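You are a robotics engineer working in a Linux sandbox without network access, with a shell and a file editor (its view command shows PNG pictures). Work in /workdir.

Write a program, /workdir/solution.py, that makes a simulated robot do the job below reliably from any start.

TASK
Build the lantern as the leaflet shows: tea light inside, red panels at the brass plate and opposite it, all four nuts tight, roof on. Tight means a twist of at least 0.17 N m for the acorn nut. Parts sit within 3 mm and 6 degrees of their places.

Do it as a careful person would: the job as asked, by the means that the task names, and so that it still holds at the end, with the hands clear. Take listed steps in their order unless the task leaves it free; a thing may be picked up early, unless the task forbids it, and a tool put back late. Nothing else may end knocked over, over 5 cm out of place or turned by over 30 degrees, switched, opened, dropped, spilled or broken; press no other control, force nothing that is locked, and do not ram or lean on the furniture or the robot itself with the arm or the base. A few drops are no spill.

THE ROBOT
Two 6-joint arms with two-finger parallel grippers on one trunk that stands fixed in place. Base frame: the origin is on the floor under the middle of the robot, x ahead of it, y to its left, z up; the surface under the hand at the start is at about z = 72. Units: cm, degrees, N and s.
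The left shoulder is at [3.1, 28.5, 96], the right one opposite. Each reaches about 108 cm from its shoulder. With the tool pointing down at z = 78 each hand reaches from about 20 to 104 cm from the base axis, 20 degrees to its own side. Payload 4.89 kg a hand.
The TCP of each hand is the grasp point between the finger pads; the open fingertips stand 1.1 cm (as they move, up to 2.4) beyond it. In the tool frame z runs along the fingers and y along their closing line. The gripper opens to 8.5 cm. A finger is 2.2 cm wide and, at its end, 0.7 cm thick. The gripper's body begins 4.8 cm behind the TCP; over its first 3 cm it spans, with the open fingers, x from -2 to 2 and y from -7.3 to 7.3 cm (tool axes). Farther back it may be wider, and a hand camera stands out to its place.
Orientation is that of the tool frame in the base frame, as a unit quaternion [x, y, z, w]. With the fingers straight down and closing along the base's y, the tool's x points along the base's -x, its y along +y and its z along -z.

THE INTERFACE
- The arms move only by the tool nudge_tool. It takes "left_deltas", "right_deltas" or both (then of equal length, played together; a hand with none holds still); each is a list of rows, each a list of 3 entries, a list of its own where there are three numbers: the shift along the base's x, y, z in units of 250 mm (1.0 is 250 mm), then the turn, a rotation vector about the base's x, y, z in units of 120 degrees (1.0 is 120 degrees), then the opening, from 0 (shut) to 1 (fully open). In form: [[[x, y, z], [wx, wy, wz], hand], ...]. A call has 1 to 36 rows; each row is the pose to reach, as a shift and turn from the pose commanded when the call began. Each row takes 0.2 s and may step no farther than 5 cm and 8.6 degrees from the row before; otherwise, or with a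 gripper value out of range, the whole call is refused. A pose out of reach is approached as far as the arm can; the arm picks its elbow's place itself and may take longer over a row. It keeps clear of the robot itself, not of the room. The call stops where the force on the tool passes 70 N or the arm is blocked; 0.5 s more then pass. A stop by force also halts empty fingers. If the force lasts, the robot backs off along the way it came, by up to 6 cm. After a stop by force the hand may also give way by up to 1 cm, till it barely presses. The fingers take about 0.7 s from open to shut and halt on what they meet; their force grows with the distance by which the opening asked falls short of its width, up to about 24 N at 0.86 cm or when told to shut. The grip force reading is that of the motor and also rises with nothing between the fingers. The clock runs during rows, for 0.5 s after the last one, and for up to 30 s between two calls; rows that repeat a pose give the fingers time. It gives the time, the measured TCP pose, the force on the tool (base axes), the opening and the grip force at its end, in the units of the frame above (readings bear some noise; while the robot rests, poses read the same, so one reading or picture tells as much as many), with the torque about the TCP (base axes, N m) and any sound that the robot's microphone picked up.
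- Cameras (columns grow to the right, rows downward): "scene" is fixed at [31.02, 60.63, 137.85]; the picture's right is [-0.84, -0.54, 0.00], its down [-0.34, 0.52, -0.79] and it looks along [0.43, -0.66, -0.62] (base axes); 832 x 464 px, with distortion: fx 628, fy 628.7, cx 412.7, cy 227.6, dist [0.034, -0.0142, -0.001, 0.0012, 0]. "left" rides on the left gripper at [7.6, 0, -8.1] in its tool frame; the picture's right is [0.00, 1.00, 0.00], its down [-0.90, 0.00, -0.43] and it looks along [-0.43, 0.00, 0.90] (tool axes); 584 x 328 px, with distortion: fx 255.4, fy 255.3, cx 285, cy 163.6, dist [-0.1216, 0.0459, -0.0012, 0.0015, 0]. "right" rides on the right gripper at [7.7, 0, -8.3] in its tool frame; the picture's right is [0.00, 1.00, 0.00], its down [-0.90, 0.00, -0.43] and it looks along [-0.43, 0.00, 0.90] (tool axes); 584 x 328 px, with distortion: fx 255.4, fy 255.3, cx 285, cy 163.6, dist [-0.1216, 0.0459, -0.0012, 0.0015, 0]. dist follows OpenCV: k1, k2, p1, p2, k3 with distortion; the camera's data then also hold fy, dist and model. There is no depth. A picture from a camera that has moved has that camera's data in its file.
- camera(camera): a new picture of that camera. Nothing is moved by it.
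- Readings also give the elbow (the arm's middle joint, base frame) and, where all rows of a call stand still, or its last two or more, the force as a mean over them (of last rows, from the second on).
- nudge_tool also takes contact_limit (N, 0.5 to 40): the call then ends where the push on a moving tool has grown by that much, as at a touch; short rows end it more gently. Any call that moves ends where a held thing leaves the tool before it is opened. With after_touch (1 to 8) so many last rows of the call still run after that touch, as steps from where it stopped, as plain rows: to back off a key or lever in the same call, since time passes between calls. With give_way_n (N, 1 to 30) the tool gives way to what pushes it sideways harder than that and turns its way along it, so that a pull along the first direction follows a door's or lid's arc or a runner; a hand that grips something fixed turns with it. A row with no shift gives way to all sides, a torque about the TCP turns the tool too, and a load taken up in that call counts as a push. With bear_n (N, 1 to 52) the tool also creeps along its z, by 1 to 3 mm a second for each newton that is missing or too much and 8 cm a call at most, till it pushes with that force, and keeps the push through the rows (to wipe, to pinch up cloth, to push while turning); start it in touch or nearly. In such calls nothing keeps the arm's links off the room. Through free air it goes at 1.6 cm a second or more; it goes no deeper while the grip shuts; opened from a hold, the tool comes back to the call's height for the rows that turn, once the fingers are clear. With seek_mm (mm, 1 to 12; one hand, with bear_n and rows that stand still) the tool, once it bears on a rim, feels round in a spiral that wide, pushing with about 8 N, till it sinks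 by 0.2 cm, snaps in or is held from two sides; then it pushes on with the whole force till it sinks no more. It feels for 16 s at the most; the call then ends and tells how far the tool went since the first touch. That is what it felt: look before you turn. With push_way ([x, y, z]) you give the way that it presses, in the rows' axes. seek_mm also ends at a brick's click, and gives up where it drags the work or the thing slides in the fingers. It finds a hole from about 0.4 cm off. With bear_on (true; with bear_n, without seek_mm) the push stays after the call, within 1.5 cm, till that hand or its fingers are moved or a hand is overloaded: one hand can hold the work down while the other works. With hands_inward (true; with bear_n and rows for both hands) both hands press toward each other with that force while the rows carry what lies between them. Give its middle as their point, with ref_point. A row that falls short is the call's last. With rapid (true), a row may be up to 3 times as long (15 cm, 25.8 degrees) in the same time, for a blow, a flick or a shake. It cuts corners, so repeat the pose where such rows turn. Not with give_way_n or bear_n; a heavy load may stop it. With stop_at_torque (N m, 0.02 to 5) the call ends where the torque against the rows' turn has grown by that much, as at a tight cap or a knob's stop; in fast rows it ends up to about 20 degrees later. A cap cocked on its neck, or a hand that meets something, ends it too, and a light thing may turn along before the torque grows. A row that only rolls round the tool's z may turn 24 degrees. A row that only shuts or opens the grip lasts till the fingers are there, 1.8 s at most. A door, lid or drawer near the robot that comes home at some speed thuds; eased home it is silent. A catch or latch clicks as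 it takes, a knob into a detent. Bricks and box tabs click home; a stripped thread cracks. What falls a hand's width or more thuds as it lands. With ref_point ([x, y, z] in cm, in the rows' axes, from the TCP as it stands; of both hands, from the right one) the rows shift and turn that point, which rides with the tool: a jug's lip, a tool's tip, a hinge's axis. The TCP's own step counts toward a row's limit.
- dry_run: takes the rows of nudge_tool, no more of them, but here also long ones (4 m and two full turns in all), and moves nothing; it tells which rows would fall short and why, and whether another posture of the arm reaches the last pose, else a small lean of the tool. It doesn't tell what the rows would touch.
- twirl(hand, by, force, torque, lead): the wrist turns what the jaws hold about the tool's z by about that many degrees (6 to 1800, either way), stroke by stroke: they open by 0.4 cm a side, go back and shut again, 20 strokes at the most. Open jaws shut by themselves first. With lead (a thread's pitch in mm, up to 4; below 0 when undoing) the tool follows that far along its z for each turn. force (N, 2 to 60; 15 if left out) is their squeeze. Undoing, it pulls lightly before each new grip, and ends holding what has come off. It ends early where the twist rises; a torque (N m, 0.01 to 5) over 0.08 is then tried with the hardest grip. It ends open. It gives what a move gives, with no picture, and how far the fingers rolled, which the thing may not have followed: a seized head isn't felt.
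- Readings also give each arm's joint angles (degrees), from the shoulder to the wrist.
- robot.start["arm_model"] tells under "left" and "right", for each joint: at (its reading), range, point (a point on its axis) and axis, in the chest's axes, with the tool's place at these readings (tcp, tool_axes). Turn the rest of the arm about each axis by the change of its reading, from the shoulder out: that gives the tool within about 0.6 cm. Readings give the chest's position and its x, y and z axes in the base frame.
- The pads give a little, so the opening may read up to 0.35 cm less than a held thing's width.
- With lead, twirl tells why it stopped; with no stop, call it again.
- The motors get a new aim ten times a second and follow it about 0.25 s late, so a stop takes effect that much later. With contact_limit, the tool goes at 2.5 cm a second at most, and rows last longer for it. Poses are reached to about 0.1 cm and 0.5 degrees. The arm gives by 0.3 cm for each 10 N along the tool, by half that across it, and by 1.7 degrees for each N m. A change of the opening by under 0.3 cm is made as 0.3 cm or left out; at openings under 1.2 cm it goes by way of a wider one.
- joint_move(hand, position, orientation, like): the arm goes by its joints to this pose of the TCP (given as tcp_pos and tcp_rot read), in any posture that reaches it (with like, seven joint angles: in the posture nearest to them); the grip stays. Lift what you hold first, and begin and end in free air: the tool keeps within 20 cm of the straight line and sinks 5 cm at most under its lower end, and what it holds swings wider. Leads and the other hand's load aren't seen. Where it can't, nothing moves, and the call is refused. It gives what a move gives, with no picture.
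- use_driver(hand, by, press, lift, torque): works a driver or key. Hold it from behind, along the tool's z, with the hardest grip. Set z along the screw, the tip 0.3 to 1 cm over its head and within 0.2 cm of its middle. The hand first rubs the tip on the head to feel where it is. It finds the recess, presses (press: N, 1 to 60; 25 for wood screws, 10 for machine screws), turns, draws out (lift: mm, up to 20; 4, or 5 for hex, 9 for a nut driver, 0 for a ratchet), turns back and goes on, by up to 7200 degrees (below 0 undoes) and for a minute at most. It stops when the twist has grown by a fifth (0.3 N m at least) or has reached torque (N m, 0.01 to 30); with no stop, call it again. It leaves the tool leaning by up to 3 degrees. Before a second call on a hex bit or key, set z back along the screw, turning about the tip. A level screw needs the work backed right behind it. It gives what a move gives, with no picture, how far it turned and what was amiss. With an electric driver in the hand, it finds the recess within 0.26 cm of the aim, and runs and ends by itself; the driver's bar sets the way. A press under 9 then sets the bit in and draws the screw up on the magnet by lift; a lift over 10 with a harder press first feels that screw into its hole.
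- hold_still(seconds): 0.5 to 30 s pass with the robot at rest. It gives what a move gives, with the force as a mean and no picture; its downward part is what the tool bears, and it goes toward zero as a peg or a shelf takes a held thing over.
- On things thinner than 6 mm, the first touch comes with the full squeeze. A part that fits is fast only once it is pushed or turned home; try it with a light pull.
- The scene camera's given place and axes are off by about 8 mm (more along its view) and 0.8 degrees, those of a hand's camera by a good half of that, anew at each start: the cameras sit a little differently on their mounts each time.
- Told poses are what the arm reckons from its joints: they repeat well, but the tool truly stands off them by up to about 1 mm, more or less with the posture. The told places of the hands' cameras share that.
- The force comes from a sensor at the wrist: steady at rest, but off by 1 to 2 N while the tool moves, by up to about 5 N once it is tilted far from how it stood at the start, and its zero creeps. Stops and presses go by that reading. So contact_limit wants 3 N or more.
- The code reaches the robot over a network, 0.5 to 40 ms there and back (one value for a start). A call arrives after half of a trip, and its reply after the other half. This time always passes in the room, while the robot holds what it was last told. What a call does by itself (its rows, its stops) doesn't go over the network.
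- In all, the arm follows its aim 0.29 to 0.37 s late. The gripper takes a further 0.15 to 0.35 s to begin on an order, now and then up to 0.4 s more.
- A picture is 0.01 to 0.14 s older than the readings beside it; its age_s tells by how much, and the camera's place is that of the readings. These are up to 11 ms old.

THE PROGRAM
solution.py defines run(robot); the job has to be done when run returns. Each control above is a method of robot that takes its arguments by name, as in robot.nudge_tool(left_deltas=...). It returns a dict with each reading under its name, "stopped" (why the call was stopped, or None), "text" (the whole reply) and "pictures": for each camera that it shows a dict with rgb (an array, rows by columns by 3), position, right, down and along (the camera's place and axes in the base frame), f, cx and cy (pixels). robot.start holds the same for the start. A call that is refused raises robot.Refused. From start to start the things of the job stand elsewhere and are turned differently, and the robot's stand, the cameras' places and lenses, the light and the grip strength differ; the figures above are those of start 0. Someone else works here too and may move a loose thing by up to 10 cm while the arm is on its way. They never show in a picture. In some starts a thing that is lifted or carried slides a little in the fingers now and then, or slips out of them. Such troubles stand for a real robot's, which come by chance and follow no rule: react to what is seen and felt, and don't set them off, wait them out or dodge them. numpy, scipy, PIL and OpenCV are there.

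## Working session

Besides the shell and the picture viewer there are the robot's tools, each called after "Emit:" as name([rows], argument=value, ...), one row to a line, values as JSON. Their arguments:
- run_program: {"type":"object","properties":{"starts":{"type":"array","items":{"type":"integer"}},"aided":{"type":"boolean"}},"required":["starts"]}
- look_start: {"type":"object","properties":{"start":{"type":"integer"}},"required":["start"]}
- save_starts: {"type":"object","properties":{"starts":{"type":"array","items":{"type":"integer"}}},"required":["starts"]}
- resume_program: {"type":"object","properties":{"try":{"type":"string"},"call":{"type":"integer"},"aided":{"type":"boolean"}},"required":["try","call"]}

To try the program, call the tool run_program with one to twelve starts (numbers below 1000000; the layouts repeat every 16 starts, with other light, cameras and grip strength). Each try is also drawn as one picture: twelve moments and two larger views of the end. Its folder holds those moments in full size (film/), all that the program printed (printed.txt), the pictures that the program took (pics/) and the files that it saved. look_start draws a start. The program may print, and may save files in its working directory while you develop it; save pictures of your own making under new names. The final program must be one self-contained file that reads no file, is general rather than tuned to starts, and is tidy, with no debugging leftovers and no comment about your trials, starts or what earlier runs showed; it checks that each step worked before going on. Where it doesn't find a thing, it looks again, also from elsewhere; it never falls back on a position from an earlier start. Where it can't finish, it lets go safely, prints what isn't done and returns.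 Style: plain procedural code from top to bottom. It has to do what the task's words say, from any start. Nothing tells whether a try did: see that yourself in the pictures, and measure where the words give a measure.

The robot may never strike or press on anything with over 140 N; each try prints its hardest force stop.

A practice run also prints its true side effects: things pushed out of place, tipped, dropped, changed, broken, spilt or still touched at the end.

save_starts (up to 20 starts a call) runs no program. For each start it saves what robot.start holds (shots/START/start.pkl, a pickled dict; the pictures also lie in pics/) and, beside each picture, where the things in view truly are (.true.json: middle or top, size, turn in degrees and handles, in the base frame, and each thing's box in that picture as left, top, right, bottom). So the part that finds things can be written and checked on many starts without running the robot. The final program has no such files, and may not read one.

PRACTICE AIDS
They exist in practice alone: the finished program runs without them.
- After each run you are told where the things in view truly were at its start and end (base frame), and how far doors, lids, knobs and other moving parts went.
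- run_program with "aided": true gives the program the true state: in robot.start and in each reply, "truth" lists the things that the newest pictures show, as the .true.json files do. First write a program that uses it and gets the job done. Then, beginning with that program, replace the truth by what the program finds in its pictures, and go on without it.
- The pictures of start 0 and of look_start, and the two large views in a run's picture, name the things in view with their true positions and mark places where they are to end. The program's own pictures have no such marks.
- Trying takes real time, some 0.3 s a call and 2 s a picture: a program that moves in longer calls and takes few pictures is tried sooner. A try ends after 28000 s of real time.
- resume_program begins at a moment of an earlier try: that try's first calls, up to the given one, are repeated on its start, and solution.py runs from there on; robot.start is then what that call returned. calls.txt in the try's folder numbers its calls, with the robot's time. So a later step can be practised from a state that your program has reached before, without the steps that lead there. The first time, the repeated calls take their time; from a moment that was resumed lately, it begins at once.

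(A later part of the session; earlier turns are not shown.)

```bash
cd /workdir && cat src/g_plan.py src/h_look.py
```

```text
# ------------------------------------------------------------------------------------- planning the moves

def grips_at(point, width, bites, turned=np.eye(4), pitches=range(-120, 121, 15), cost=0.0):
    """Ways to hold a part at a point: the fingertips reach a bite beyond it, and the tool may pitch about it."""
    return [{"pose": pose(point) @ turned @ pose(turn=pitch * Y) @ DOWN @ pose((side, 0, bite - tip_depth(width))),
             "point": np.array(point, float), "width": width,
             "cost": cost + abs(pitch) / 30 + 4 * (bites[0] - bite) + 2 * abs(side)}
            for pitch in pitches for bite in bites
            for side in ((0, -0.45, 0.45) if pitch and bite < 1 and width < 4 else (0,))]


def edge_grips(height, face, pitch):
    """Ways to hold a panel by its side edges, coming toward one of its faces."""
    bites = (np.array([0.6, 0.3, 0.08]) - 1.1 * abs(np.sin(np.radians(pitch)))) / np.cos(np.radians(pitch))
    return grips_at(height * Z, 8.3, bites, spin(90) @ pose(turn=90 * face * Y), [pitch],
                    8 + abs(height - 4.45) / 2 + abs(pitch) / 10)


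ALL_ROUND = range(-180, 180, 15)
PANEL_GRIPS = (grips_at((0, 0, 7.6), 0.3, (1.2,))
               + [grip for x, z in ((-2.9, 7.6), (2.9, 7.6), (-2.9, 4.5), (2.9, 4.5), (-2.9, 1.4), (2.9, 1.4), (0, 1.4))
                  for grip in grips_at((x, 0, z), 0.3, (1.0,), pitches=ALL_ROUND, cost=5)]
               + [grip for way in itertools.product((4.45, 3, 5.9, 1.5, 7.4), (-1, 1), (0, -20, 20, -35, 35))
                  for grip in edge_grips(*way)])
GRIPS = {
    "tea light": grips_at((0, 0, 1.25), 3.7, (0.4, 0.1), pitches=ALL_ROUND),
    "post": grips_at((0, 0, 8.0), 2.0, (1.4, 0.6, 0.2)) + grips_at((0, 0, 4.8), 2.0, (0.6, 0.2), cost=4),
    "red panel": PANEL_GRIPS,
    "green panel": PANEL_GRIPS,
    "frame": [grip for y in (-4.75, 4.75) for grip in grips_at((0, y, 0.4), 3.5, (0.9, 0.5, 0.2), pitches=(0, -15, 15))],
    "nut": grips_at((0, 0, 0.95), 2.4, (0.55, 0.3), pitches=ALL_ROUND)
    + grips_at((0, 0, 1.2), 2.4, (0.6, 0.3), pose(turn=90 * X), ALL_ROUND, 8)
    + grips_at((0, -0.07, 1.13), 2.6, (0.6, 0.3), pose(turn=45 * X), ALL_ROUND, 10),
    "roof": grips_at((0, 0, 4.2), 1.75, (1.0, 0.6)) + grips_at((0, 0, 0.7), 7.0, (0.4,), pitches=ALL_ROUND, cost=10),
}

# How far above its place a part first meets what guides it.
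ENTRIES = {"tea light": 0.6, "post": 11.1, "red panel": 9.0, "green panel": 9.0, "frame": 1.5, "nut": 0.7, "roof": 0.55}

# The tilts with which a part may be set down on the table, the most useful first.
RESTING_TILTS = {"tea light": (0, 15, 30, 90), "post": (0, 90), "red panel": (90,), "green panel": (90,), "frame": (0,),
                 "nut": (0, 12, 24, 45, 90, 123), "roof": (0, 15, 30, 90)}

# How far a route may swing back toward the robot and to one side.
DETOURS = ((0, 0), (8, 0), (18, 0), (0, 7), (0, -7), (10, 7), (10, -7), (20, 7), (20, -7))


def equal_poses(kind, at, flips=False):
    """All poses that a part's symmetry doesn't tell from this one."""
    if not PARTS[kind]["period"]:
        at = at @ spin(np.degrees(np.arctan2(at[2, 1], at[2, 0])) if tilt_of(at) > 1 else -yaw_of(at))
    poses = [at @ spin(turn) for turn in range(0, 360, PARTS[kind]["period"] or 15)]
    if flips and kind in ("post", "frame"):
        poses += [at @ pose(2 * PARTS[kind]["middle"] * Z, 180 * Y) for at in poses]
    return poses


def effort(hand, tool):
    """How awkward a pose is for an arm; infinite if it is out of reach."""
    spare = spare_reach(hand, tool) if tool[2, 2] < -0.5 else -10
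    if spare < 0:
        return np.inf
    lean, yaw = lean_and_yaw(tool)
    return norm(lean) / 30 + (yaw / 100) ** 2 + max(0, 3 - spare) / 2 + abs(tool[1, 3] - SHOULDERS[hand][1]) / 20


def finger_room(hand, tool, width, others):
    """The opening with which the hand best comes to a grip and leaves it, and a cost for the tightness there."""
    best, shut = (None, np.inf), clearance(hand, tool, hand_boxes(width), others)
    for spare, cost in ((2.4, 0), (1.2, 1.5)) if shut > 0.04 else ():
        opening = min(width + spare, FULL_OPENING)
        rooms = [clearance(hand, tool @ pose(-back * Z), hand_boxes(opening), others) - 0.1 * back
                 for back in (0, 2, 5)]
        if min(rooms) > 0.04:
            best = min(best, (opening, cost + 15 * max(0, 0.35 - min(*rooms, shut))), key=lambda option: option[1])
    return best


def best_target(hand, kind, grip, targets, others):
    """Where a part that is held in this way is best set down."""
    options = []
    for target in targets:
        for at in equal_poses(kind, target["at"]) if target["giver"] in (None, hand) and grip["width"] < target["widest"] else ():
            tool = at @ grip["pose"]
            cost = target["cost"] + effort(hand, tool)
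            if cost < np.inf:
                options.append((cost + effort(hand, shifted(tool, (target["entry"] + 2.5) * Z)), at, target))
    best = {"cost": np.inf}
    for cost, at, target in sorted(options, key=lambda option: option[0])[:25]:
        if cost >= best["cost"]:
            break
        opening, tightness = finger_room(hand, at @ grip["pose"], grip["width"], others)
        above = moved(shifted(at @ grip["pose"], (target["entry"] + 1) * Z), hand_boxes(grip["width"]))
        if cost + tightness < best["cost"] and gap(above, others) > 0.1:
            best = {**target, "at": at, "opening": opening, "cost": cost + tightness}
    return best


def best_plan(thing, targets):
    """The best hand, grip and target for a thing, or None."""
    kind, others, ends = thing["kind"], obstacles(thing), {}
    grips = [grip for grip in GRIPS[kind]
             if gap(moved(grip["pose"], hand_boxes(min(grip["width"] + 1.2, FULL_OPENING))), PARTS[kind]["boxes"]) > 0]
    options = [(grip["cost"] + effort(hand, at @ grip["pose"]) + STATE["random"].uniform(0, STATE["setbacks"]), hand, at, i)
               for hand in HANDS if hand != STATE["giver"] for at in equal_poses(kind, thing["at"], True) for i, grip in enumerate(grips)]
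    best = {"cost": np.inf}
    for cost, hand, at, i in sorted(options, key=lambda option: option[0]):
        if cost >= best["cost"]:
            break
        if (hand, i) not in ends:
            ends[hand, i] = best_target(hand, kind, grips[i], targets, others)
        cost, tool = cost + ends[hand, i]["cost"], at @ grips[i]["pose"]
        if cost < best["cost"] and min(spare_reach(hand, tool @ pose(-5 * Z)), spare_reach(hand, shifted(tool, 3 * Z))) > -0.5:
            opening, tightness = finger_room(hand, tool, grips[i]["width"], others)
            if cost + tightness < best["cost"]:
                best = {"cost": cost + tightness, "hand": hand, "at": at, "grip": grips[i], "opening": opening,
                        "target": ends[hand, i]}
    return best if best["cost"] < np.inf else None


def free_slots(kind):
    taken = [thing["slot"] for thing in STATE["things"] if thing["kind"] == kind]
    return [index for index in range(len(SLOTS[kind])) if index not in taken]


def resting_places(thing, tilt):
    """Places on the bare table before the board where a thing can be set down with a tilt."""
    kind, places = thing["kind"], []
    others = np.vstack([boxes_of(other) for other in STATE["things"] if other is not thing] + [NO_BOXES])
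    for heading in range(0, 360, 90 if tilt else 360):
        turn = spin(heading) @ pose(turn=tilt * X) @ pose(-PARTS[kind]["middle"] * Z)
        spots = [STATE["bench"] @ pose((x, y, -0.9 - foot_of(kind, turn))) for x in (-21, -27) for y in (-12, 0, 12, -24, 24)]
        places += [at @ turn for at in spots if gap(moved(at, column(6.5, -3, 5)), others) > 1][:3]
    return places


def target_at(at, entry=1.2, slot=None, cost=0.0, widest=FULL_OPENING, giver=None):
    """A place to bring a part to: its slot, a resting place, or where a giver holds it out to the other hand."""
    return {"at": at, "entry": entry, "slot": slot, "cost": cost, "widest": widest, "giver": giver}


def halfway_targets(thing, in_the_air):
    """Lists of places where a thing can wait for a better grip, the most useful first."""
    kind, bench = thing["kind"], STATE["bench"]
    if "panel" in kind:
        others = np.vstack([boxes_of(other) for other in STATE["things"] if other is not thing] + [NO_BOXES])
        racks = [bench @ pose((x, 26.5, 0), 90 * Z) for x in ROWS]
        yield [target_at(at, cost=distance(at, thing["at"]) / 15, widest=1) for at in racks
               if gap(moved(at, PARTS[kind]["boxes"]), others) > 1]
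    if "panel" in kind and in_the_air:
        middle = (bench[0, 3] - 21, 0, bench[2, 3] + 12)
        yield [target_at(pose(middle, tilt * side * X) @ spin(turn) @ pose(-4.45 * Z), 0, giver=hand)
               for hand, side in zip(HANDS, (1, -1)) for tilt, turn in ((45, 0), (45, 90), (85, 90))]
    for tilt in RESTING_TILTS[kind]:
        yield [target_at(at, cost=distance(at, thing["at"]) / 15) for at in resting_places(thing, tilt)]


def plan_for(thing):
    """Plans to put a thing in its place, or failing that to bring it to where it can be gripped better."""
    kind = thing["kind"]
    slots = [target_at(STATE["base"] @ SLOTS[kind][slot], ENTRIES[kind], slot) for slot in free_slots(kind)]
    if kind == "nut":
        slots = sorted(slots, key=lambda slot: abs(slot["at"][0, 3] - thing["at"][0, 3])) if tilt_of(thing["at"]) < 5 else []
    for targets in itertools.chain([slots[:1]], halfway_targets(thing, not STATE["giver"])):
        plan = targets and best_plan(thing, targets)
        if plan:
            return plan
    return None


def elbow_room(thing, at, others):
    """How free a thing would lie at a pose: how far tall things are from it, and how well it is within reach."""
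    middle = middle_of(thing["kind"], at)
    reach = max(spare_reach(hand, tool_pose(middle)) for hand in HANDS)
    space = moved(pose((*middle[:2], STATE["bench"][2, 3])), np.vstack([drum(radius, 3, 12) for radius in (4, 8)]))
    rooms = [gap(space[:4], others), gap(space[4:], others), gap(moved(at, PARTS[thing["kind"]]["boxes"]), others[2:])]
    return sum(np.minimum(rooms, (2, 1, 1))) + min(reach, 2) / 2


def drag_plan(thing):
    """A hand, the pose at which its shut fingers touch a thing, and the shift that best draws it into the open."""
    kind, others, fingers = thing["kind"], obstacles(thing), hand_boxes(0)
    spots = [(x, 0, z) for x in (0, -2.6, 2.6) for z in (4.45, 1.7, 7.2)] if "panel" in kind else {
        "post": [4.8 * Z, 2 * Z, 7.6 * Z], "frame": flat(circle(4.75, 4), 0.4)}.get(kind, [PARTS[kind]["middle"] * Z])
    height = 0.3 if "panel" in kind else PARTS[kind]["middle"] if kind != "post" else 1
    start, draws = gap(boxes_of(thing), others[2:]), []
    for way, length in itertools.product(flat(circle(1, 12), 0), (3, 6, 10)):
        passing = [shifted(thing["at"], way * step + 0.3 * Z) for step in np.arange(1, length + 1)]
        rubs = sum(max(0, min(start, 0) - gap(moved(at, PARTS[kind]["boxes"]), others[2:])) for at in passing)
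        worth = elbow_room(thing, passing[-1], others) - 2 * rubs - length / 10
        if apply(inv(STATE["bench"]), passing[-1][:3, 3])[0] > -30:
            draws.append((worth + STATE["random"].uniform(0, STATE["setbacks"]), way * length))
    touches = sorted(((effort(hand, tool) + index / 3, hand, tool) for index, spot in enumerate(apply(thing["at"], spots))
                      for hand, yaw, lean in itertools.product(HANDS, range(-90, 91, 45), flat([(0, 0), *circle(25, 4)], 0))
                      for tool in [tool_pose(spot + height * Z, yaw, lean) @ pose(-tip_depth(0) * Z)]),
                     key=lambda touch: touch[0])
    touches = [(hand, tool) for cost, hand, tool in touches if cost < np.inf
               and min(clearance(hand, shifted(tool, rise * Z), fingers, others) for rise in (0, 3)) > 0.05]
    for (_, draw), (hand, tool) in itertools.product(sorted(draws, key=lambda draw: -draw[0])[:12], touches[:60]):
        path = between(tool, shifted(tool, draw + 0.3 * Z), 1.5)
        if all(spare_reach(hand, at) > 0 and clearance(hand, at, fingers, others) > 0.05 for at in path):
            return hand, tool, draw
    raise Trouble(f"there is no way to get at the {kind}")


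def within_reach(hand, tool):
    inward = (SHOULDERS[hand] - tool[:3, 3]) * (1, 1, 0)
    steps = (shifted(tool, step * inward / norm(inward)) for step in range(20))
    return next((at for at in steps if spare_reach(hand, at) > 0), tool)


def routes(hand, start, goal):
    """Ways from one pose to another: the straight one, then ever higher ones, and ones that swing out."""
    yield [goal]
    top = max(start[2, 3], goal[2, 3])
    for (back, aside), rise in itertools.product(DETOURS, (0, 2, 4, 7, 11, 16)):
        stations = [shifted(start, (-back, 0, top + rise - start[2, 3])),
                    shifted(goal, (-back, aside, top + rise - goal[2, 3]))]
        yield [*(within_reach(hand, at) for at in stations), goal]


def travel(hand, goal, held=None):
    """Moves a hand to a pose by the first route that keeps it and what it holds clear of everything.

    A nut is carried round the frame's window, not over it.
    """
    start, others = tool_of(hand), obstacles(held)
    load = NO_BOXES if held is None else moved(held["in_hand"], PARTS[held["kind"]]["boxes"])
    shape = np.vstack([load, hand_boxes(STATE["opening"][hand] if held is None else held["grip"]["width"])])
    window = moved(STATE["bench"], column(3, 0, 50)) if held is not None and held["kind"] == "nut" else NO_BOXES

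    def room(at):
        return min(clearance(hand, at, shape, others), max(gap(moved(at, load), window), 0.7))

    ends, best = [(at, room(at)) for at in (start, goal)], (-1.6, None)
    for route in routes(hand, start, goal):
        margin = 0
        for at in (at for a, b in zip([start, *route], route) for at in between(a, b, 1.2)):
            free, wanted = room(at), min(1.8, *(had + 0.25 * distance(at, end) for end, had in ends))
            touches = free < min(0.15, ends[0][1], ends[1][1]) - 0.1
            margin = -np.inf if touches else min(margin, free + 0.1 - wanted, spare_reach(hand, at) + 1)
            if margin <= best[0]:
                break
        best = max(best, (margin, route), key=lambda option: option[0])
        if margin >= 0:
            break
    if best[1] is None:
        raise Trouble("the hand has no clear way")
    legs = [between(a, b, 3.0) for a, b in zip([start, *best[1]], best[1]) if norm(a - b) > 1e-6]
    stopped = legs and follow(hand, [at for leg in legs for at in leg + leg[-1:]])
    if stopped or distance(tool_of(hand), goal) > 1:
        raise Trouble(stopped or "the hand did not get there")


# ------------------------------------------------------------------------------------------ looking round

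MOUNT = pose((7.68, 0, -8.33), -25.45 * Y) @ spin(90)
PARKED = {"left": tool_pose((48, 45, 104)), "right": tool_pose((48, -45, 104))}


def free_the_bench_for(hand):
    other = HANDS[1 - HANDS.index(hand)]
    if other != STATE["giver"] and distance(tool_of(other), PARKED[other]) > 2:
        travel(other, PARKED[other])


def look_from(hand, tool):
    free_the_bench_for(hand)
    if STATE["opening"][hand] < FULL_OPENING and gap(moved(tool_of(hand), hand_boxes(FULL_OPENING)), obstacles()) > 0.5:
        set_opening(hand, FULL_OPENING)
    travel(hand, tool)
    if STATE["opening"][hand] < FULL_OPENING:
        set_opening(hand, FULL_OPENING)
    return take_view(hand)


def aimed_at(point, away, yaw, lean):
    """The tool's pose that has a point in the clear part of the picture, so far away."""
    tool = tool_pose((0, 0, 0), yaw, lean)
    return shifted(tool, point - apply(tool @ MOUNT, away * np.array([0, -0.17, 0.985])))


def vantages(hand, points, away, count, thing=None):
    """Reachable poses that show some points well and from as different sides as can be."""
    middle, others, everything, options = points.mean(axis=0), obstacles(thing), obstacles(), []
    for yaw, sideways, forward in itertools.product((0, -45, 45, -90, 90), (0, -20, 20), (0, -18, -35, 18)):
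        tool = aimed_at(middle, away, yaw, (sideways, forward, 0))
        cost, eye = effort(hand, tool), (tool @ MOUNT)[:3, 3]
        if cost < np.inf and clearance(hand, tool, hand_boxes(FULL_OPENING), everything) > 2:
            cost += 12 * hidden(eye, points, others[2:], 0.6).mean() + STATE["random"].uniform(0, STATE["setbacks"] / 2)
            if thing is not None and "panel" in thing["kind"]:
                cost += max(0, 45 - abs(90 - angle(eye - middle, thing["at"][:3, 1]))) / 3
            options.append((cost, tool, eye - middle))
    chosen = []

    def worth(option):
        apart = [angle(option[2], other[2]) + norm(turn_of(option[1] @ inv(other[1]))) / 4 for other in chosen]
        return min(apart + [60]) / 8 - option[0]

    while options and len(chosen) < count:
        chosen.append(options.pop(max(range(len(options)), key=lambda i: worth(options[i]))))
    return sorted((option[1] for option in chosen), key=lambda tool: lean_and_yaw(tool)[1])


def overview(hand, stations):
    """Pictures of spots of the bench, given as x, y, the distance and the tool's yaw for the left hand."""
    side, views = 1 if hand == "left" else -1, []
    for x, y, away, yaw in stations:
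        point = apply(STATE["bench"], (x, side * y, 0))
        tools = (aimed_at(point, away, side * yaw, forward * Y) for forward in (0, -10, -20, -30, -40))
        views += [look_from(hand, tool) for tool in itertools.islice((t for t in tools if spare_reach(hand, t) > 0), 1)]
    return views


def learn_pine(view):
    """Takes the colour of the pine board, the largest bright and warm thing in a picture, as the camera's measure."""
    pixels = view["rgb"].reshape(-1, 3) + 1
    warm, yellow = np.log(pixels[:, 0] / pixels[:, 1]), np.log(pixels[:, 1] / pixels[:, 2])
    pixels = pixels[(warm > 0) & (warm < 0.3) & (yellow > 0.12) & (yellow < 0.42) & (warm + yellow > 0.2)]
    STATE["pine"][view["hand"]] = np.median(pixels[pixels[:, 1] > 0.72 * np.percentile(pixels[:, 1], 90)], axis=0)


def find_base():
    views = []
    for stations in ([(-10, 8, 44, 0), (2, -8, 44, 0), (6, 12, 44, 0)], [(-20, 0, 48, 0), (10, -20, 46, 30), (10, 25, 46, -30)]):
        views += overview("right", stations)
        learn_pine(views[0])
        found = [fit("base", at, views, play=(2, 2, 2, 0, 0, 10), reaches=(12, 8, 6, 4, 3, 3))
                 for at in likely_poses("base", views, True, 5)]
        solid = [(at, share) for at, share in found if share > 0.3 and colour_share(views, "walnut", apply(at, flat(circle(2), 1.8))) > 0.6]
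        if solid:
            at = max(solid, key=lambda result: result[1])[0]
            STATE["bench"] = at @ spin(-90 * round(yaw_of(at) / 90))
            return views
    raise Trouble("the lantern's base is not to be seen")


def colour_share(views, colour, points):
    """How much of a colour the pictures show at some points."""
    return np.mean(np.concatenate([sample(colour_map(view, colour), project(view, points)[None])[0][in_sight(view, points, NO_BOXES)]
                                   for view in views] + [[0]]))


def calibrate(hand, views):
    """Finds how a camera truly sits on its hand, and where the base stands, from pictures of the base."""
    outline = apply(STATE["bench"], np.vstack([flat(6.6 * CORNERS, 1.9), flat(RODS, 12.4)]))
    for away in (27, 31):
        views = views + [look_from(hand, tool) for tool in vantages(hand, outline - 3 * Z, away, 7)]
        STATE["mount_error"][hand] = np.eye(4)
        at, share = fit("base", STATE["bench"], views, play=(2, 2, 1, 0, 0, 5), reaches=(18, 14, 10, 7, 5, 3, 2, 2), mount=True)
        if share > 0.55:
            STATE["bench"] = at
            return views
    raise Trouble(f"the {hand} camera's pictures of the base don't agree")


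def find_brass_plate(views):
    sides = [STATE["bench"] @ spin(turn) for turn in (0, 90, 180, 270)]
    plate = flat([(-5.95, y) for y in np.linspace(-1.5, 1.5, 7)], 1.8)
    shares = [colour_share(views, "brass", apply(at, plate)) for at in sides]
    if max(shares) < 0.25:
        raise Trouble("the brass plate is not to be seen")
    STATE["base"] = sides[np.argmax(shares)]


def survey(needed):
    """Finds all loose things anew. Where one of the needed kind is missing, it looks again from elsewhere."""
    rounds = ([(-22, 14, 36, 0), (-8, 30, 36, 0), (2, 22, 34, 70), (6, 16, 34, 0), (2, 12, 36, -60)],
              [(-28, 30, 30, 40), (-28, 4, 30, -40), (-6, 36, 28, -50), (10, 30, 28, 0), (14, 8, 28, -70), (0, 0, 30, 80)])
    views, former = [], [thing for thing in STATE["things"] if thing["slot"] is None]
    for stations in rounds:
        views += overview("left", stations) + overview("right", stations)
        STATE["things"] = [thing for thing in STATE["things"] if thing["slot"] is not None]
        for upright in (True, False):
            for kind in ("frame", "roof", "red panel", "green panel", "post", "tea light", "nut"):
                search(kind, views, upright, former)
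        if not missing(needed):
            return


def inspect(thing):
    """Fits a thing to close pictures, and returns these."""
    kind = thing["kind"]
    corners = PARTS[kind]["hulls"][0][0]
    points = apply(thing["at"], corners[corners[:, 2] > 0.3])
    points += middle_of(kind, thing["at"]) - points.mean(axis=0) if "panel" in kind or kind == "post" else 0
    hand, away = min(HANDS, key=lambda hand: norm(points[0] - SHOULDERS[hand]) - 8 * (hand == STATE["hand"])), 15 + 0.9 * np.ptp(corners, axis=0).max()
    for farther in (0, 4, 8):
        tools = vantages(hand, points, away + farther, 3 if kind == "nut" else 2, thing)
        if len(tools) > 1:
            views = [look_from(hand, tool) for tool in tools]
            at, share = best_fit(kind, look_alikes(kind, thing["at"]), views, thing)
            if share > 0.4:
                thing["at"], STATE["hand"] = at, hand
                return views
            break
    raise Trouble(f"the {kind} is not where it was")
```

```bash
cd /workdir && cat src/i_job.py
```

```text
# --------------------------------------------------------------------------------------- handling the parts

def feel_toward(hand, goal, step=0.4, limit=6):
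    """Moves gently till the hand touches something. Returns how far it is left from the goal."""
    stopped = move(hand, goal, step=step, contact_limit=limit)
    if stopped and "as much as was asked" not in stopped:
        raise Trouble(stopped)
    return distance(tool_of(hand), goal)


def pull_on(hand):
    """The downward force on the tool, read at rest."""
    stopped = follow(hand, [tool_of(hand)], rest=2)
    if stopped:
        raise Trouble(stopped)
    return -reading(hand, "ft_force")[2]


def check_grip(hand, kind, grip):
    if not max(grip["width"] - 0.45, 0.12) < reading(hand, "opening") < grip["width"] + 0.45:
        raise Trouble(f"the {kind} is not between the fingers")


def reach_over_edges(hand, tool, others):
    """Brings the jaws round a thing that they hardly span: one finger goes down first and pushes it along a little."""
    tip = tip_depth(FULL_OPENING)
    side = max((-1, 1), key=lambda side: gap(moved(tool @ pose((0, 0.5 * side, -0.3)), hand_boxes(FULL_OPENING)), others))
    finger = pose((0, side * FULL_OPENING / 2, tip))

    def hooked(out, roll, depth):
        return tool @ pose((0, side * out, depth)) @ finger @ pose(turn=side * roll * X) @ inv(finger)

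    move(hand, hooked(0.35, 7, -2), step=1)
    depth = 0.3 - feel_toward(hand, hooked(0.35, 7, 0.3), 0.12, 3)
    move(hand, hooked(-0.22, 7, depth), step=0.2)
    move(hand, hooked(-0.22, 3.5, depth), hooked(-0.22, 0, depth))


def lift(hand, thing, rise, zero, opening):
    """Lifts a held thing. If it is stuck, or brings the lantern along, it is put back and let go."""
    start = tool_of(hand)
    thing["at"] = start @ thing["in_hand"]
    most = 2.5 if at_the_lantern(thing) else 6
    for height, limit in ((0.7, 20), (max(rise, 1.2), most + 3.5)):
        short = feel_toward(hand, within_reach(hand, shifted(start, height * Z)), 0.4, limit)
        if short > 0.5 or pull_on(hand) > zero + most:
            feel_toward(hand, start, 0.3, 12)
            let_go(hand, thing, opening)
            raise Trouble(f"the {thing['kind']} is stuck")


def pick(thing, plan, views):
    hand, grip, kind = plan["hand"], plan["grip"], thing["kind"]
    free_the_bench_for(hand)
    set_opening(hand, plan["opening"])
    travel(hand, plan["at"] @ grip["pose"] @ pose(-5 * Z))
    zero, view, blockers = pull_on(hand), take_view(hand), obstacles(thing)[2:]
    at, _ = fit(kind, plan["at"], views + [view] * 2, blockers, (0.3, 0.3, 0.03, 0.3, 0.3, 3), (5, 3, 2, 2))
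    if fit(kind, at, [view], blockers, (0.1, 0.1, 0.1, 1, 1, 1), (3, 3))[1] < 0.25:
        raise Trouble(f"the {kind} has been moved")
    tool = at @ grip["pose"]
    if grip["width"] > FULL_OPENING - 0.5:
        reach_over_edges(hand, tool, obstacles(thing))
    elif feel_toward(hand, tool @ pose(-2.5 * Z), 0.5) > 0.3 or feel_toward(hand, tool, 0.25, 5) > 0.3:
        raise Trouble(f"the fingers met something on their way to the {kind}")
    set_opening(hand, max(grip["width"] - 1.5, 0))
    check_grip(hand, kind, grip)
    if STATE["giver"]:
        let_go(STATE["giver"], thing, FULL_OPENING)
    in_hand = inv(tool_of(hand)) @ at
    thing.update(grip=grip, in_hand=shifted(in_hand, -apply(in_hand, grip["point"])[1] * Y))
    STATE["held"] = hand, thing
    rises = (rise for rise in np.arange(1.5, 13, 0.5)
             if gap(moved(shifted(at, rise * Z), PARTS[kind]["boxes"]), obstacles(thing)) > 0.6)
    lift(hand, thing, next(rises, 3), zero, plan["opening"])


def drag(thing):
    """Sets the shut fingers lightly on a thing that can't be gripped where it lies, and draws it along."""
    hand, tool, draw = drag_plan(thing)
    free_the_bench_for(hand)
    set_opening(hand, 0)
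    travel(hand, shifted(tool, 3 * Z))
    feel_toward(hand, shifted(tool, -1.5 * Z), 0.1, 3)
    tool = tool_of(hand)
    follow(hand, [tool] * 3 + between(tool, shifted(tool, draw), 0.35), bear_n=4, push_way=[0, 0, -1])
    shift(hand, 3 * Z, step=1)
    thing["at"] = shifted(thing["at"], draw)


def hand_over(thing, plan):
    """Holds a thing out, and takes it with the other hand. Returns that hand's plan."""
    giver = plan["hand"]
    travel(giver, plan["target"]["at"] @ inv(thing["in_hand"]), thing)
    check_grip(giver, thing["kind"], thing["grip"])
    thing["at"], STATE["giver"] = tool_of(giver) @ thing["in_hand"], giver
    plan = plan_for(thing)
    if plan is None:
        raise Trouble(f"the other hand can't take the {thing['kind']}")
    pick(thing, plan, [])
    free_the_bench_for(plan["hand"])
    return plan


def line_up(hand, thing, target):
    """Looks how the thing sits in the hand and where its target is now. Returns the tool's pose for the target."""
    kind, tool, view = thing["kind"], tool_of(hand), take_view(hand)
    check_grip(hand, kind, thing["grip"])
    guess, others = tool @ thing["in_hand"], obstacles(thing)
    turn = 10 if kind == "roof" else 0.5
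    found = [fit(kind, guess, [view], others[2:], play, pivot=guess @ pose(thing["grip"]["point"]))
             for play in ((0.05, 0.2, 0.5, 0.3, 1, turn), (0.4, 0.2, 1, 0.5, 12, turn))]
    at, share = found[int(found[1][1] > found[0][1] + 0.1)]
    if share > 0.3:
        thing["in_hand"] = inv(tool) @ at
    goal = target["at"]
    if target["slot"] is not None:
        blockers = np.vstack([moved(at, PARTS[kind]["boxes"])] + [boxes_of(t) for t in STATE["things"] if t is not thing])
        base, share = fit("base", STATE["base"], [view], blockers, (0.1, 0.1, 0.01, 0, 0, 0.7), (4, 3, 2, 2))
        if share > 0.25:
            goal = base @ inv(STATE["base"]) @ goal
    return goal @ inv(thing["in_hand"])


def lower_into_place(hand, thing, seat, entry):
    """Lowers a held part gently, and tries a little to each side where it catches. Returns whether it went home."""
    for poke in flat(np.vstack([(0, 0), circle(0.16, 8), circle(0.32, 8)]), 0):
        feel_toward(hand, shifted(seat, poke + (entry + 0.8) * Z), 0.4)
        if feel_toward(hand, shifted(seat, poke + (entry - 0.8) * Z), 0.06, 3) < 0.2:
            feel_toward(hand, shifted(seat, poke - 0.6 * Z), 0.22 if entry > 2 else 0.1, 5)
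        check_grip(hand, thing["kind"], thing["grip"])
        height = tool_of(hand)[2, 3] - seat[2, 3]
        if height < min(0.9, entry / 2):
            return True
        if height < entry - 1.5:
            return False
    return False


def put(hand, thing, target):
    kind, threaded = thing["kind"], thing["kind"] == "nut" and target["slot"] is not None
    hover = shifted(target["at"] @ inv(thing["in_hand"]), (target["entry"] + 2.5) * Z)
    travel(hand, hover, thing)
    zero = pull_on(hand)
    for _ in range(3):
        seat = line_up(hand, thing, target)
        if start_thread(hand, thing, seat, zero) if threaded else lower_into_place(hand, thing, seat, target["entry"]):
            let_go(hand, thing, target["opening"])
            thing["slot"] = target["slot"] if threaded else None
            return
        lift(hand, thing, hover[2, 3] - tool_of(hand)[2, 3], zero, target["opening"])
    raise Trouble(f"the {kind} does not go into its place")


def let_go(hand, thing, opening):
    thing["at"] = tool_of(hand) @ thing["in_hand"]
    set_opening(hand, opening)
    STATE["held"] = STATE["giver"] = None
    move(hand, tool_of(hand) @ pose(-5 * Z), step=1)


def seated_slot(thing):
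    """The free place that a thing sits in, or None. A nut counts as soon as it is on a rod."""
    kind = thing["kind"]
    for index, at in itertools.product(free_slots(kind), equal_poses(kind, thing["at"], True)):
        error = inv(STATE["base"] @ SLOTS[kind][index]) @ at
        off = middle_of(kind, error) - PARTS[kind]["middle"] * Z
        if kind == "nut" and norm(off[:2]) < 0.6 and -0.5 < off[2] < 1.2:
            return index
        turn = norm(turn_of(error)) if PARTS[kind]["period"] else tilt_of(error)
        if norm(off[:2]) < 0.45 and abs(off[2]) < 0.3 and turn < 6:
            return index
    return None


# ------------------------------------------------------------------------------------------------ the nuts

# A nut is turned to the firm twist. Where the pads keep slipping before that, less will do, down to the least.
LEAST_TWIST, FIRM_TWIST = 0.175, 0.25
NUT_OPENING = 4.2


def round_about(point, tool, degrees):
    return pose(point, degrees * Z) @ shifted(tool, -point)


def arc(point, tool, degrees, step=7.5):
    return [round_about(point, tool, turn) for turn in np.linspace(0, degrees, int(abs(degrees) / step + 1.99))[1:]]


def can_turn_nut(hand, tool, others):
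    return spare_reach(hand, shifted(tool, 2 * Z)) > 0 and clearance(hand, tool, hand_boxes(2.4), others) > 0.15


def start_thread(hand, nut, seat, zero):
    """Sets a held nut on its rod and turns it. Returns whether it then stands a light pull."""
    move(hand, shifted(seat, 1.7 * Z), step=0.5)
    feel_toward(hand, seat, 0.1, 4)
    point, others = (tool_of(hand) @ nut["in_hand"])[:3, 3], obstacles(nut)
    path = list(itertools.takewhile(lambda tool: can_turn_nut(hand, tool, others), arc(point, tool_of(hand), -240)))
    if path:
        follow(hand, path, stop_at_torque=0.15)
    check_grip(hand, "nut", nut["grip"])
    start = tool_of(hand)
    for height in np.arange(0.1, 0.75, 0.1):
        move(hand, shifted(start, height * Z))
        if pull_on(hand) > zero + 2:
            move(hand, shifted(start, (height - 0.1) * Z))
            return True
    return False


def stroke_plan(nut):
    """The hand, the first pose and the angle of the longest and most upright strokes that turn a nut."""
    place, others, best = (STATE["base"] @ SLOTS["nut"][nut["slot"]])[:3, 3], obstacles(nut), (np.inf,)
    grips = grips_at((0, 0, 0.95), 2.4, (0.6, 0.45, 0.3), pitches=(0, 8, -8, 16, -16, 24, -24, 32, -32))
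    for hand, grip in itertools.product(HANDS, grips):
        first, span = None, 0
        for yaw in range(120, -121, -15) if grip["cost"] < best[0] else ():
            tool = pose(place, yaw * Z) @ grip["pose"]
            if not can_turn_nut(hand, tool, others):
                first = None
                continue
            first, span = (tool, 0) if first is None else (first, span + 15)
            if span and span % 45 == 0:
                cost = 2 * grip["cost"] + 400 / span + effort(hand, first) / 4 + (hand != STATE["hand"]) / 2
                best = min(best, (cost, hand, first, span), key=lambda option: option[0])
    if len(best) == 1:
        raise Trouble("no hand can turn the nut")
    return best[1:]


def twist_on(hand, point):
    """The torque about an upright line through a point, as the wrist feels it at rest."""
    pull_on(hand)
    lever = (tool_of(hand)[:3, 3] - point) / 100
    return reading(hand, "ft_torque")[2] + np.cross(lever, reading(hand, "ft_force"))[2]


def grip_nut(hand):
    if not 2.0 < set_opening(hand, 0) < 2.9:
        raise Trouble("the nut is not between the fingers")


def slow_stroke(hand, point, path, wanted):
    """Turns a nut in small steps till it bears the wanted twist, and lets go.

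    Returns the greatest twist felt, and the twist that fell away as the fingers opened.
    """
    zero, greatest = twist_on(hand, point), 0
    grip_nut(hand)
    for tool in path:
        follow(hand, [tool])
        greatest = max(greatest, twist_on(hand, point) - zero)
        if greatest > wanted:
            break
    held = np.mean([twist_on(hand, point) for _ in range(3)])
    set_opening(hand, NUT_OPENING)
    return greatest, held - np.mean([twist_on(hand, point) for _ in range(3)])


def tighten(nut):
    """Runs a nut down its rod in long strokes, and tightens it in slow ones."""
    hand, first, span = stroke_plan(nut)
    point, turned, seated, slips = (STATE["base"] @ SLOTS["nut"][nut["slot"]])[:3, 3], 0, False, 0
    free_the_bench_for(hand)
    set_opening(hand, NUT_OPENING)
    travel(hand, shifted(first, 2 * Z) @ pose(-2 * Z))
    if feel_toward(hand, first, 0.3) > 0.3:
        raise Trouble("the fingers met something on their way to the nut")
    while turned < 4500 and slips < 14:
        if seated or turned > 3000:
            wanted = max(FIRM_TWIST - 0.02 * slips, LEAST_TWIST + 0.01)
            greatest, borne = slow_stroke(hand, point, arc(point, first, -min(span, 75), 3), wanted)
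            if borne > max(wanted - 0.03, LEAST_TWIST):
                move(hand, tool_of(hand) @ pose(-5 * Z), step=1)
                return
            seated = greatest > 0.11
            slips += greatest > 0.15
        else:
            grip_nut(hand)
            seated = bool(follow(hand, arc(point, first, -span), stop_at_torque=0.12))
            set_opening(hand, NUT_OPENING)
        made = lean_and_yaw(first)[1] - lean_and_yaw(tool_of(hand))[1]
        follow(hand, arc(point, first, -made, 20)[-2::-1] + [first], rest=1, rapid=True)
        turned += max(made, 30)
    raise Trouble("the nut does not come tight")


# ------------------------------------------------------------------------------------------------- the job

def advance(kind):
    """Brings one more part of a kind into its place."""
    loose = [thing for thing in STATE["things"] if thing["kind"] == kind and thing["slot"] is None]
    if not loose:
        raise Trouble(f"no {kind} is to be seen")
    loose.sort(key=lambda thing: (not at_the_lantern(thing), thing["at"][0, 3]))
    thing = loose[STATE["setbacks"] // 2 % len(loose)]
    for _ in range(8):
        views = inspect(thing)
        thing["slot"] = seated_slot(thing)
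        if thing["slot"] is None:
            plan = plan_for(thing)
            if plan is None:
                drag(thing)
                raise Trouble(f"the {kind} had to be drawn into the open")
            pick(thing, plan, views)
            if plan["target"]["giver"]:
                plan = hand_over(thing, plan)
            put(plan["hand"], thing, plan["target"])
        if thing["slot"] is not None:
            break
    else:
        raise Trouble(f"the {kind} does not stay in its place")
    if kind == "nut":
        try:
            tighten(thing)
        except Trouble:
            thing["slot"] = None
            raise


def set_aside(hand, thing):
    """Sets a held thing down in a free place, or failing that right below the hand."""
    try:
        for targets in halfway_targets(thing, False):
            target = best_target(hand, thing["kind"], thing["grip"], targets, obstacles(thing))
            if target["cost"] < np.inf:
                put(hand, thing, target)
                return
    except Trouble as trouble:
        print(f"Setback: {trouble}.")
    if reading(hand, "opening") > max(thing["grip"]["width"] - 0.45, 0.12):
        shift(hand, -25 * Z, step=0.5, contact_limit=4)
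        let_go(hand, thing, thing["grip"]["width"] + 1.2)


def withdraw(hand):
    if tool_of(hand)[2, 3] < STATE["bench"][2, 3] + 20:
        set_opening(hand, max(STATE["opening"][hand], reading(hand, "opening") + 1.2))
        move(hand, tool_of(hand) @ pose(-4 * Z), step=1)
        move(hand, within_reach(hand, placed(tool_of(hand), [*tool_of(hand)[:2, 3], STATE["bench"][2, 3] + 21])), step=2)


def make_safe():
    """Sets down what a hand still holds, and brings both hands up clear of the bench."""
    holder, thing = STATE["held"] or (None, None)
    for hand in sorted(HANDS, key=lambda hand: hand == holder):
        if hand == holder and reading(hand, "opening") > max(thing["grip"]["width"] - 0.45, 0.12):
            STATE["giver"] = None
            free_the_bench_for(hand)
            set_aside(hand, thing)
        withdraw(hand)
    STATE["held"] = STATE["giver"] = None


def get_bearings():
    views = calibrate("right", find_base())
    left = overview("left", [(-10, 8, 44, 0), (2, 20, 40, 0)])
    learn_pine(left[0])
    find_brass_plate(views + calibrate("left", left))


def build():
    """Puts in all parts in the leaflet's order. After a setback it looks round anew and tries again."""
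    lost = True
    for kind in SLOTS:
        while free_slots(kind):
            try:
                if lost:
                    survey(kind)
                advance(kind)
                STATE["setbacks"], lost = 0, False
            except Trouble as trouble:
                print(f"Setback: {trouble}.")
                STATE["setbacks"], lost = STATE["setbacks"] + 1, True
                if STATE["setbacks"] > 7:
                    raise
                make_safe()


def run(robot):
    STATE.update(robot=robot, reply=robot.start, opening=dict.fromkeys(HANDS, FULL_OPENING), held=None, giver=None, hand="right",
                 mount_error={hand: np.eye(4) for hand in HANDS}, pine={}, bench=pose((76, 0, 73)), things=[],
                 setbacks=0, random=np.random.default_rng(0))
    try:
        get_bearings()
        build()
        print("The lantern is built.")
    except Trouble as trouble:
        make_safe()
        print(f"Stopped: {trouble}. Not in place: {', '.join(kind for kind in SLOTS if free_slots(kind))}.")
    for hand in HANDS:
        travel(hand, PARKED[hand])
```

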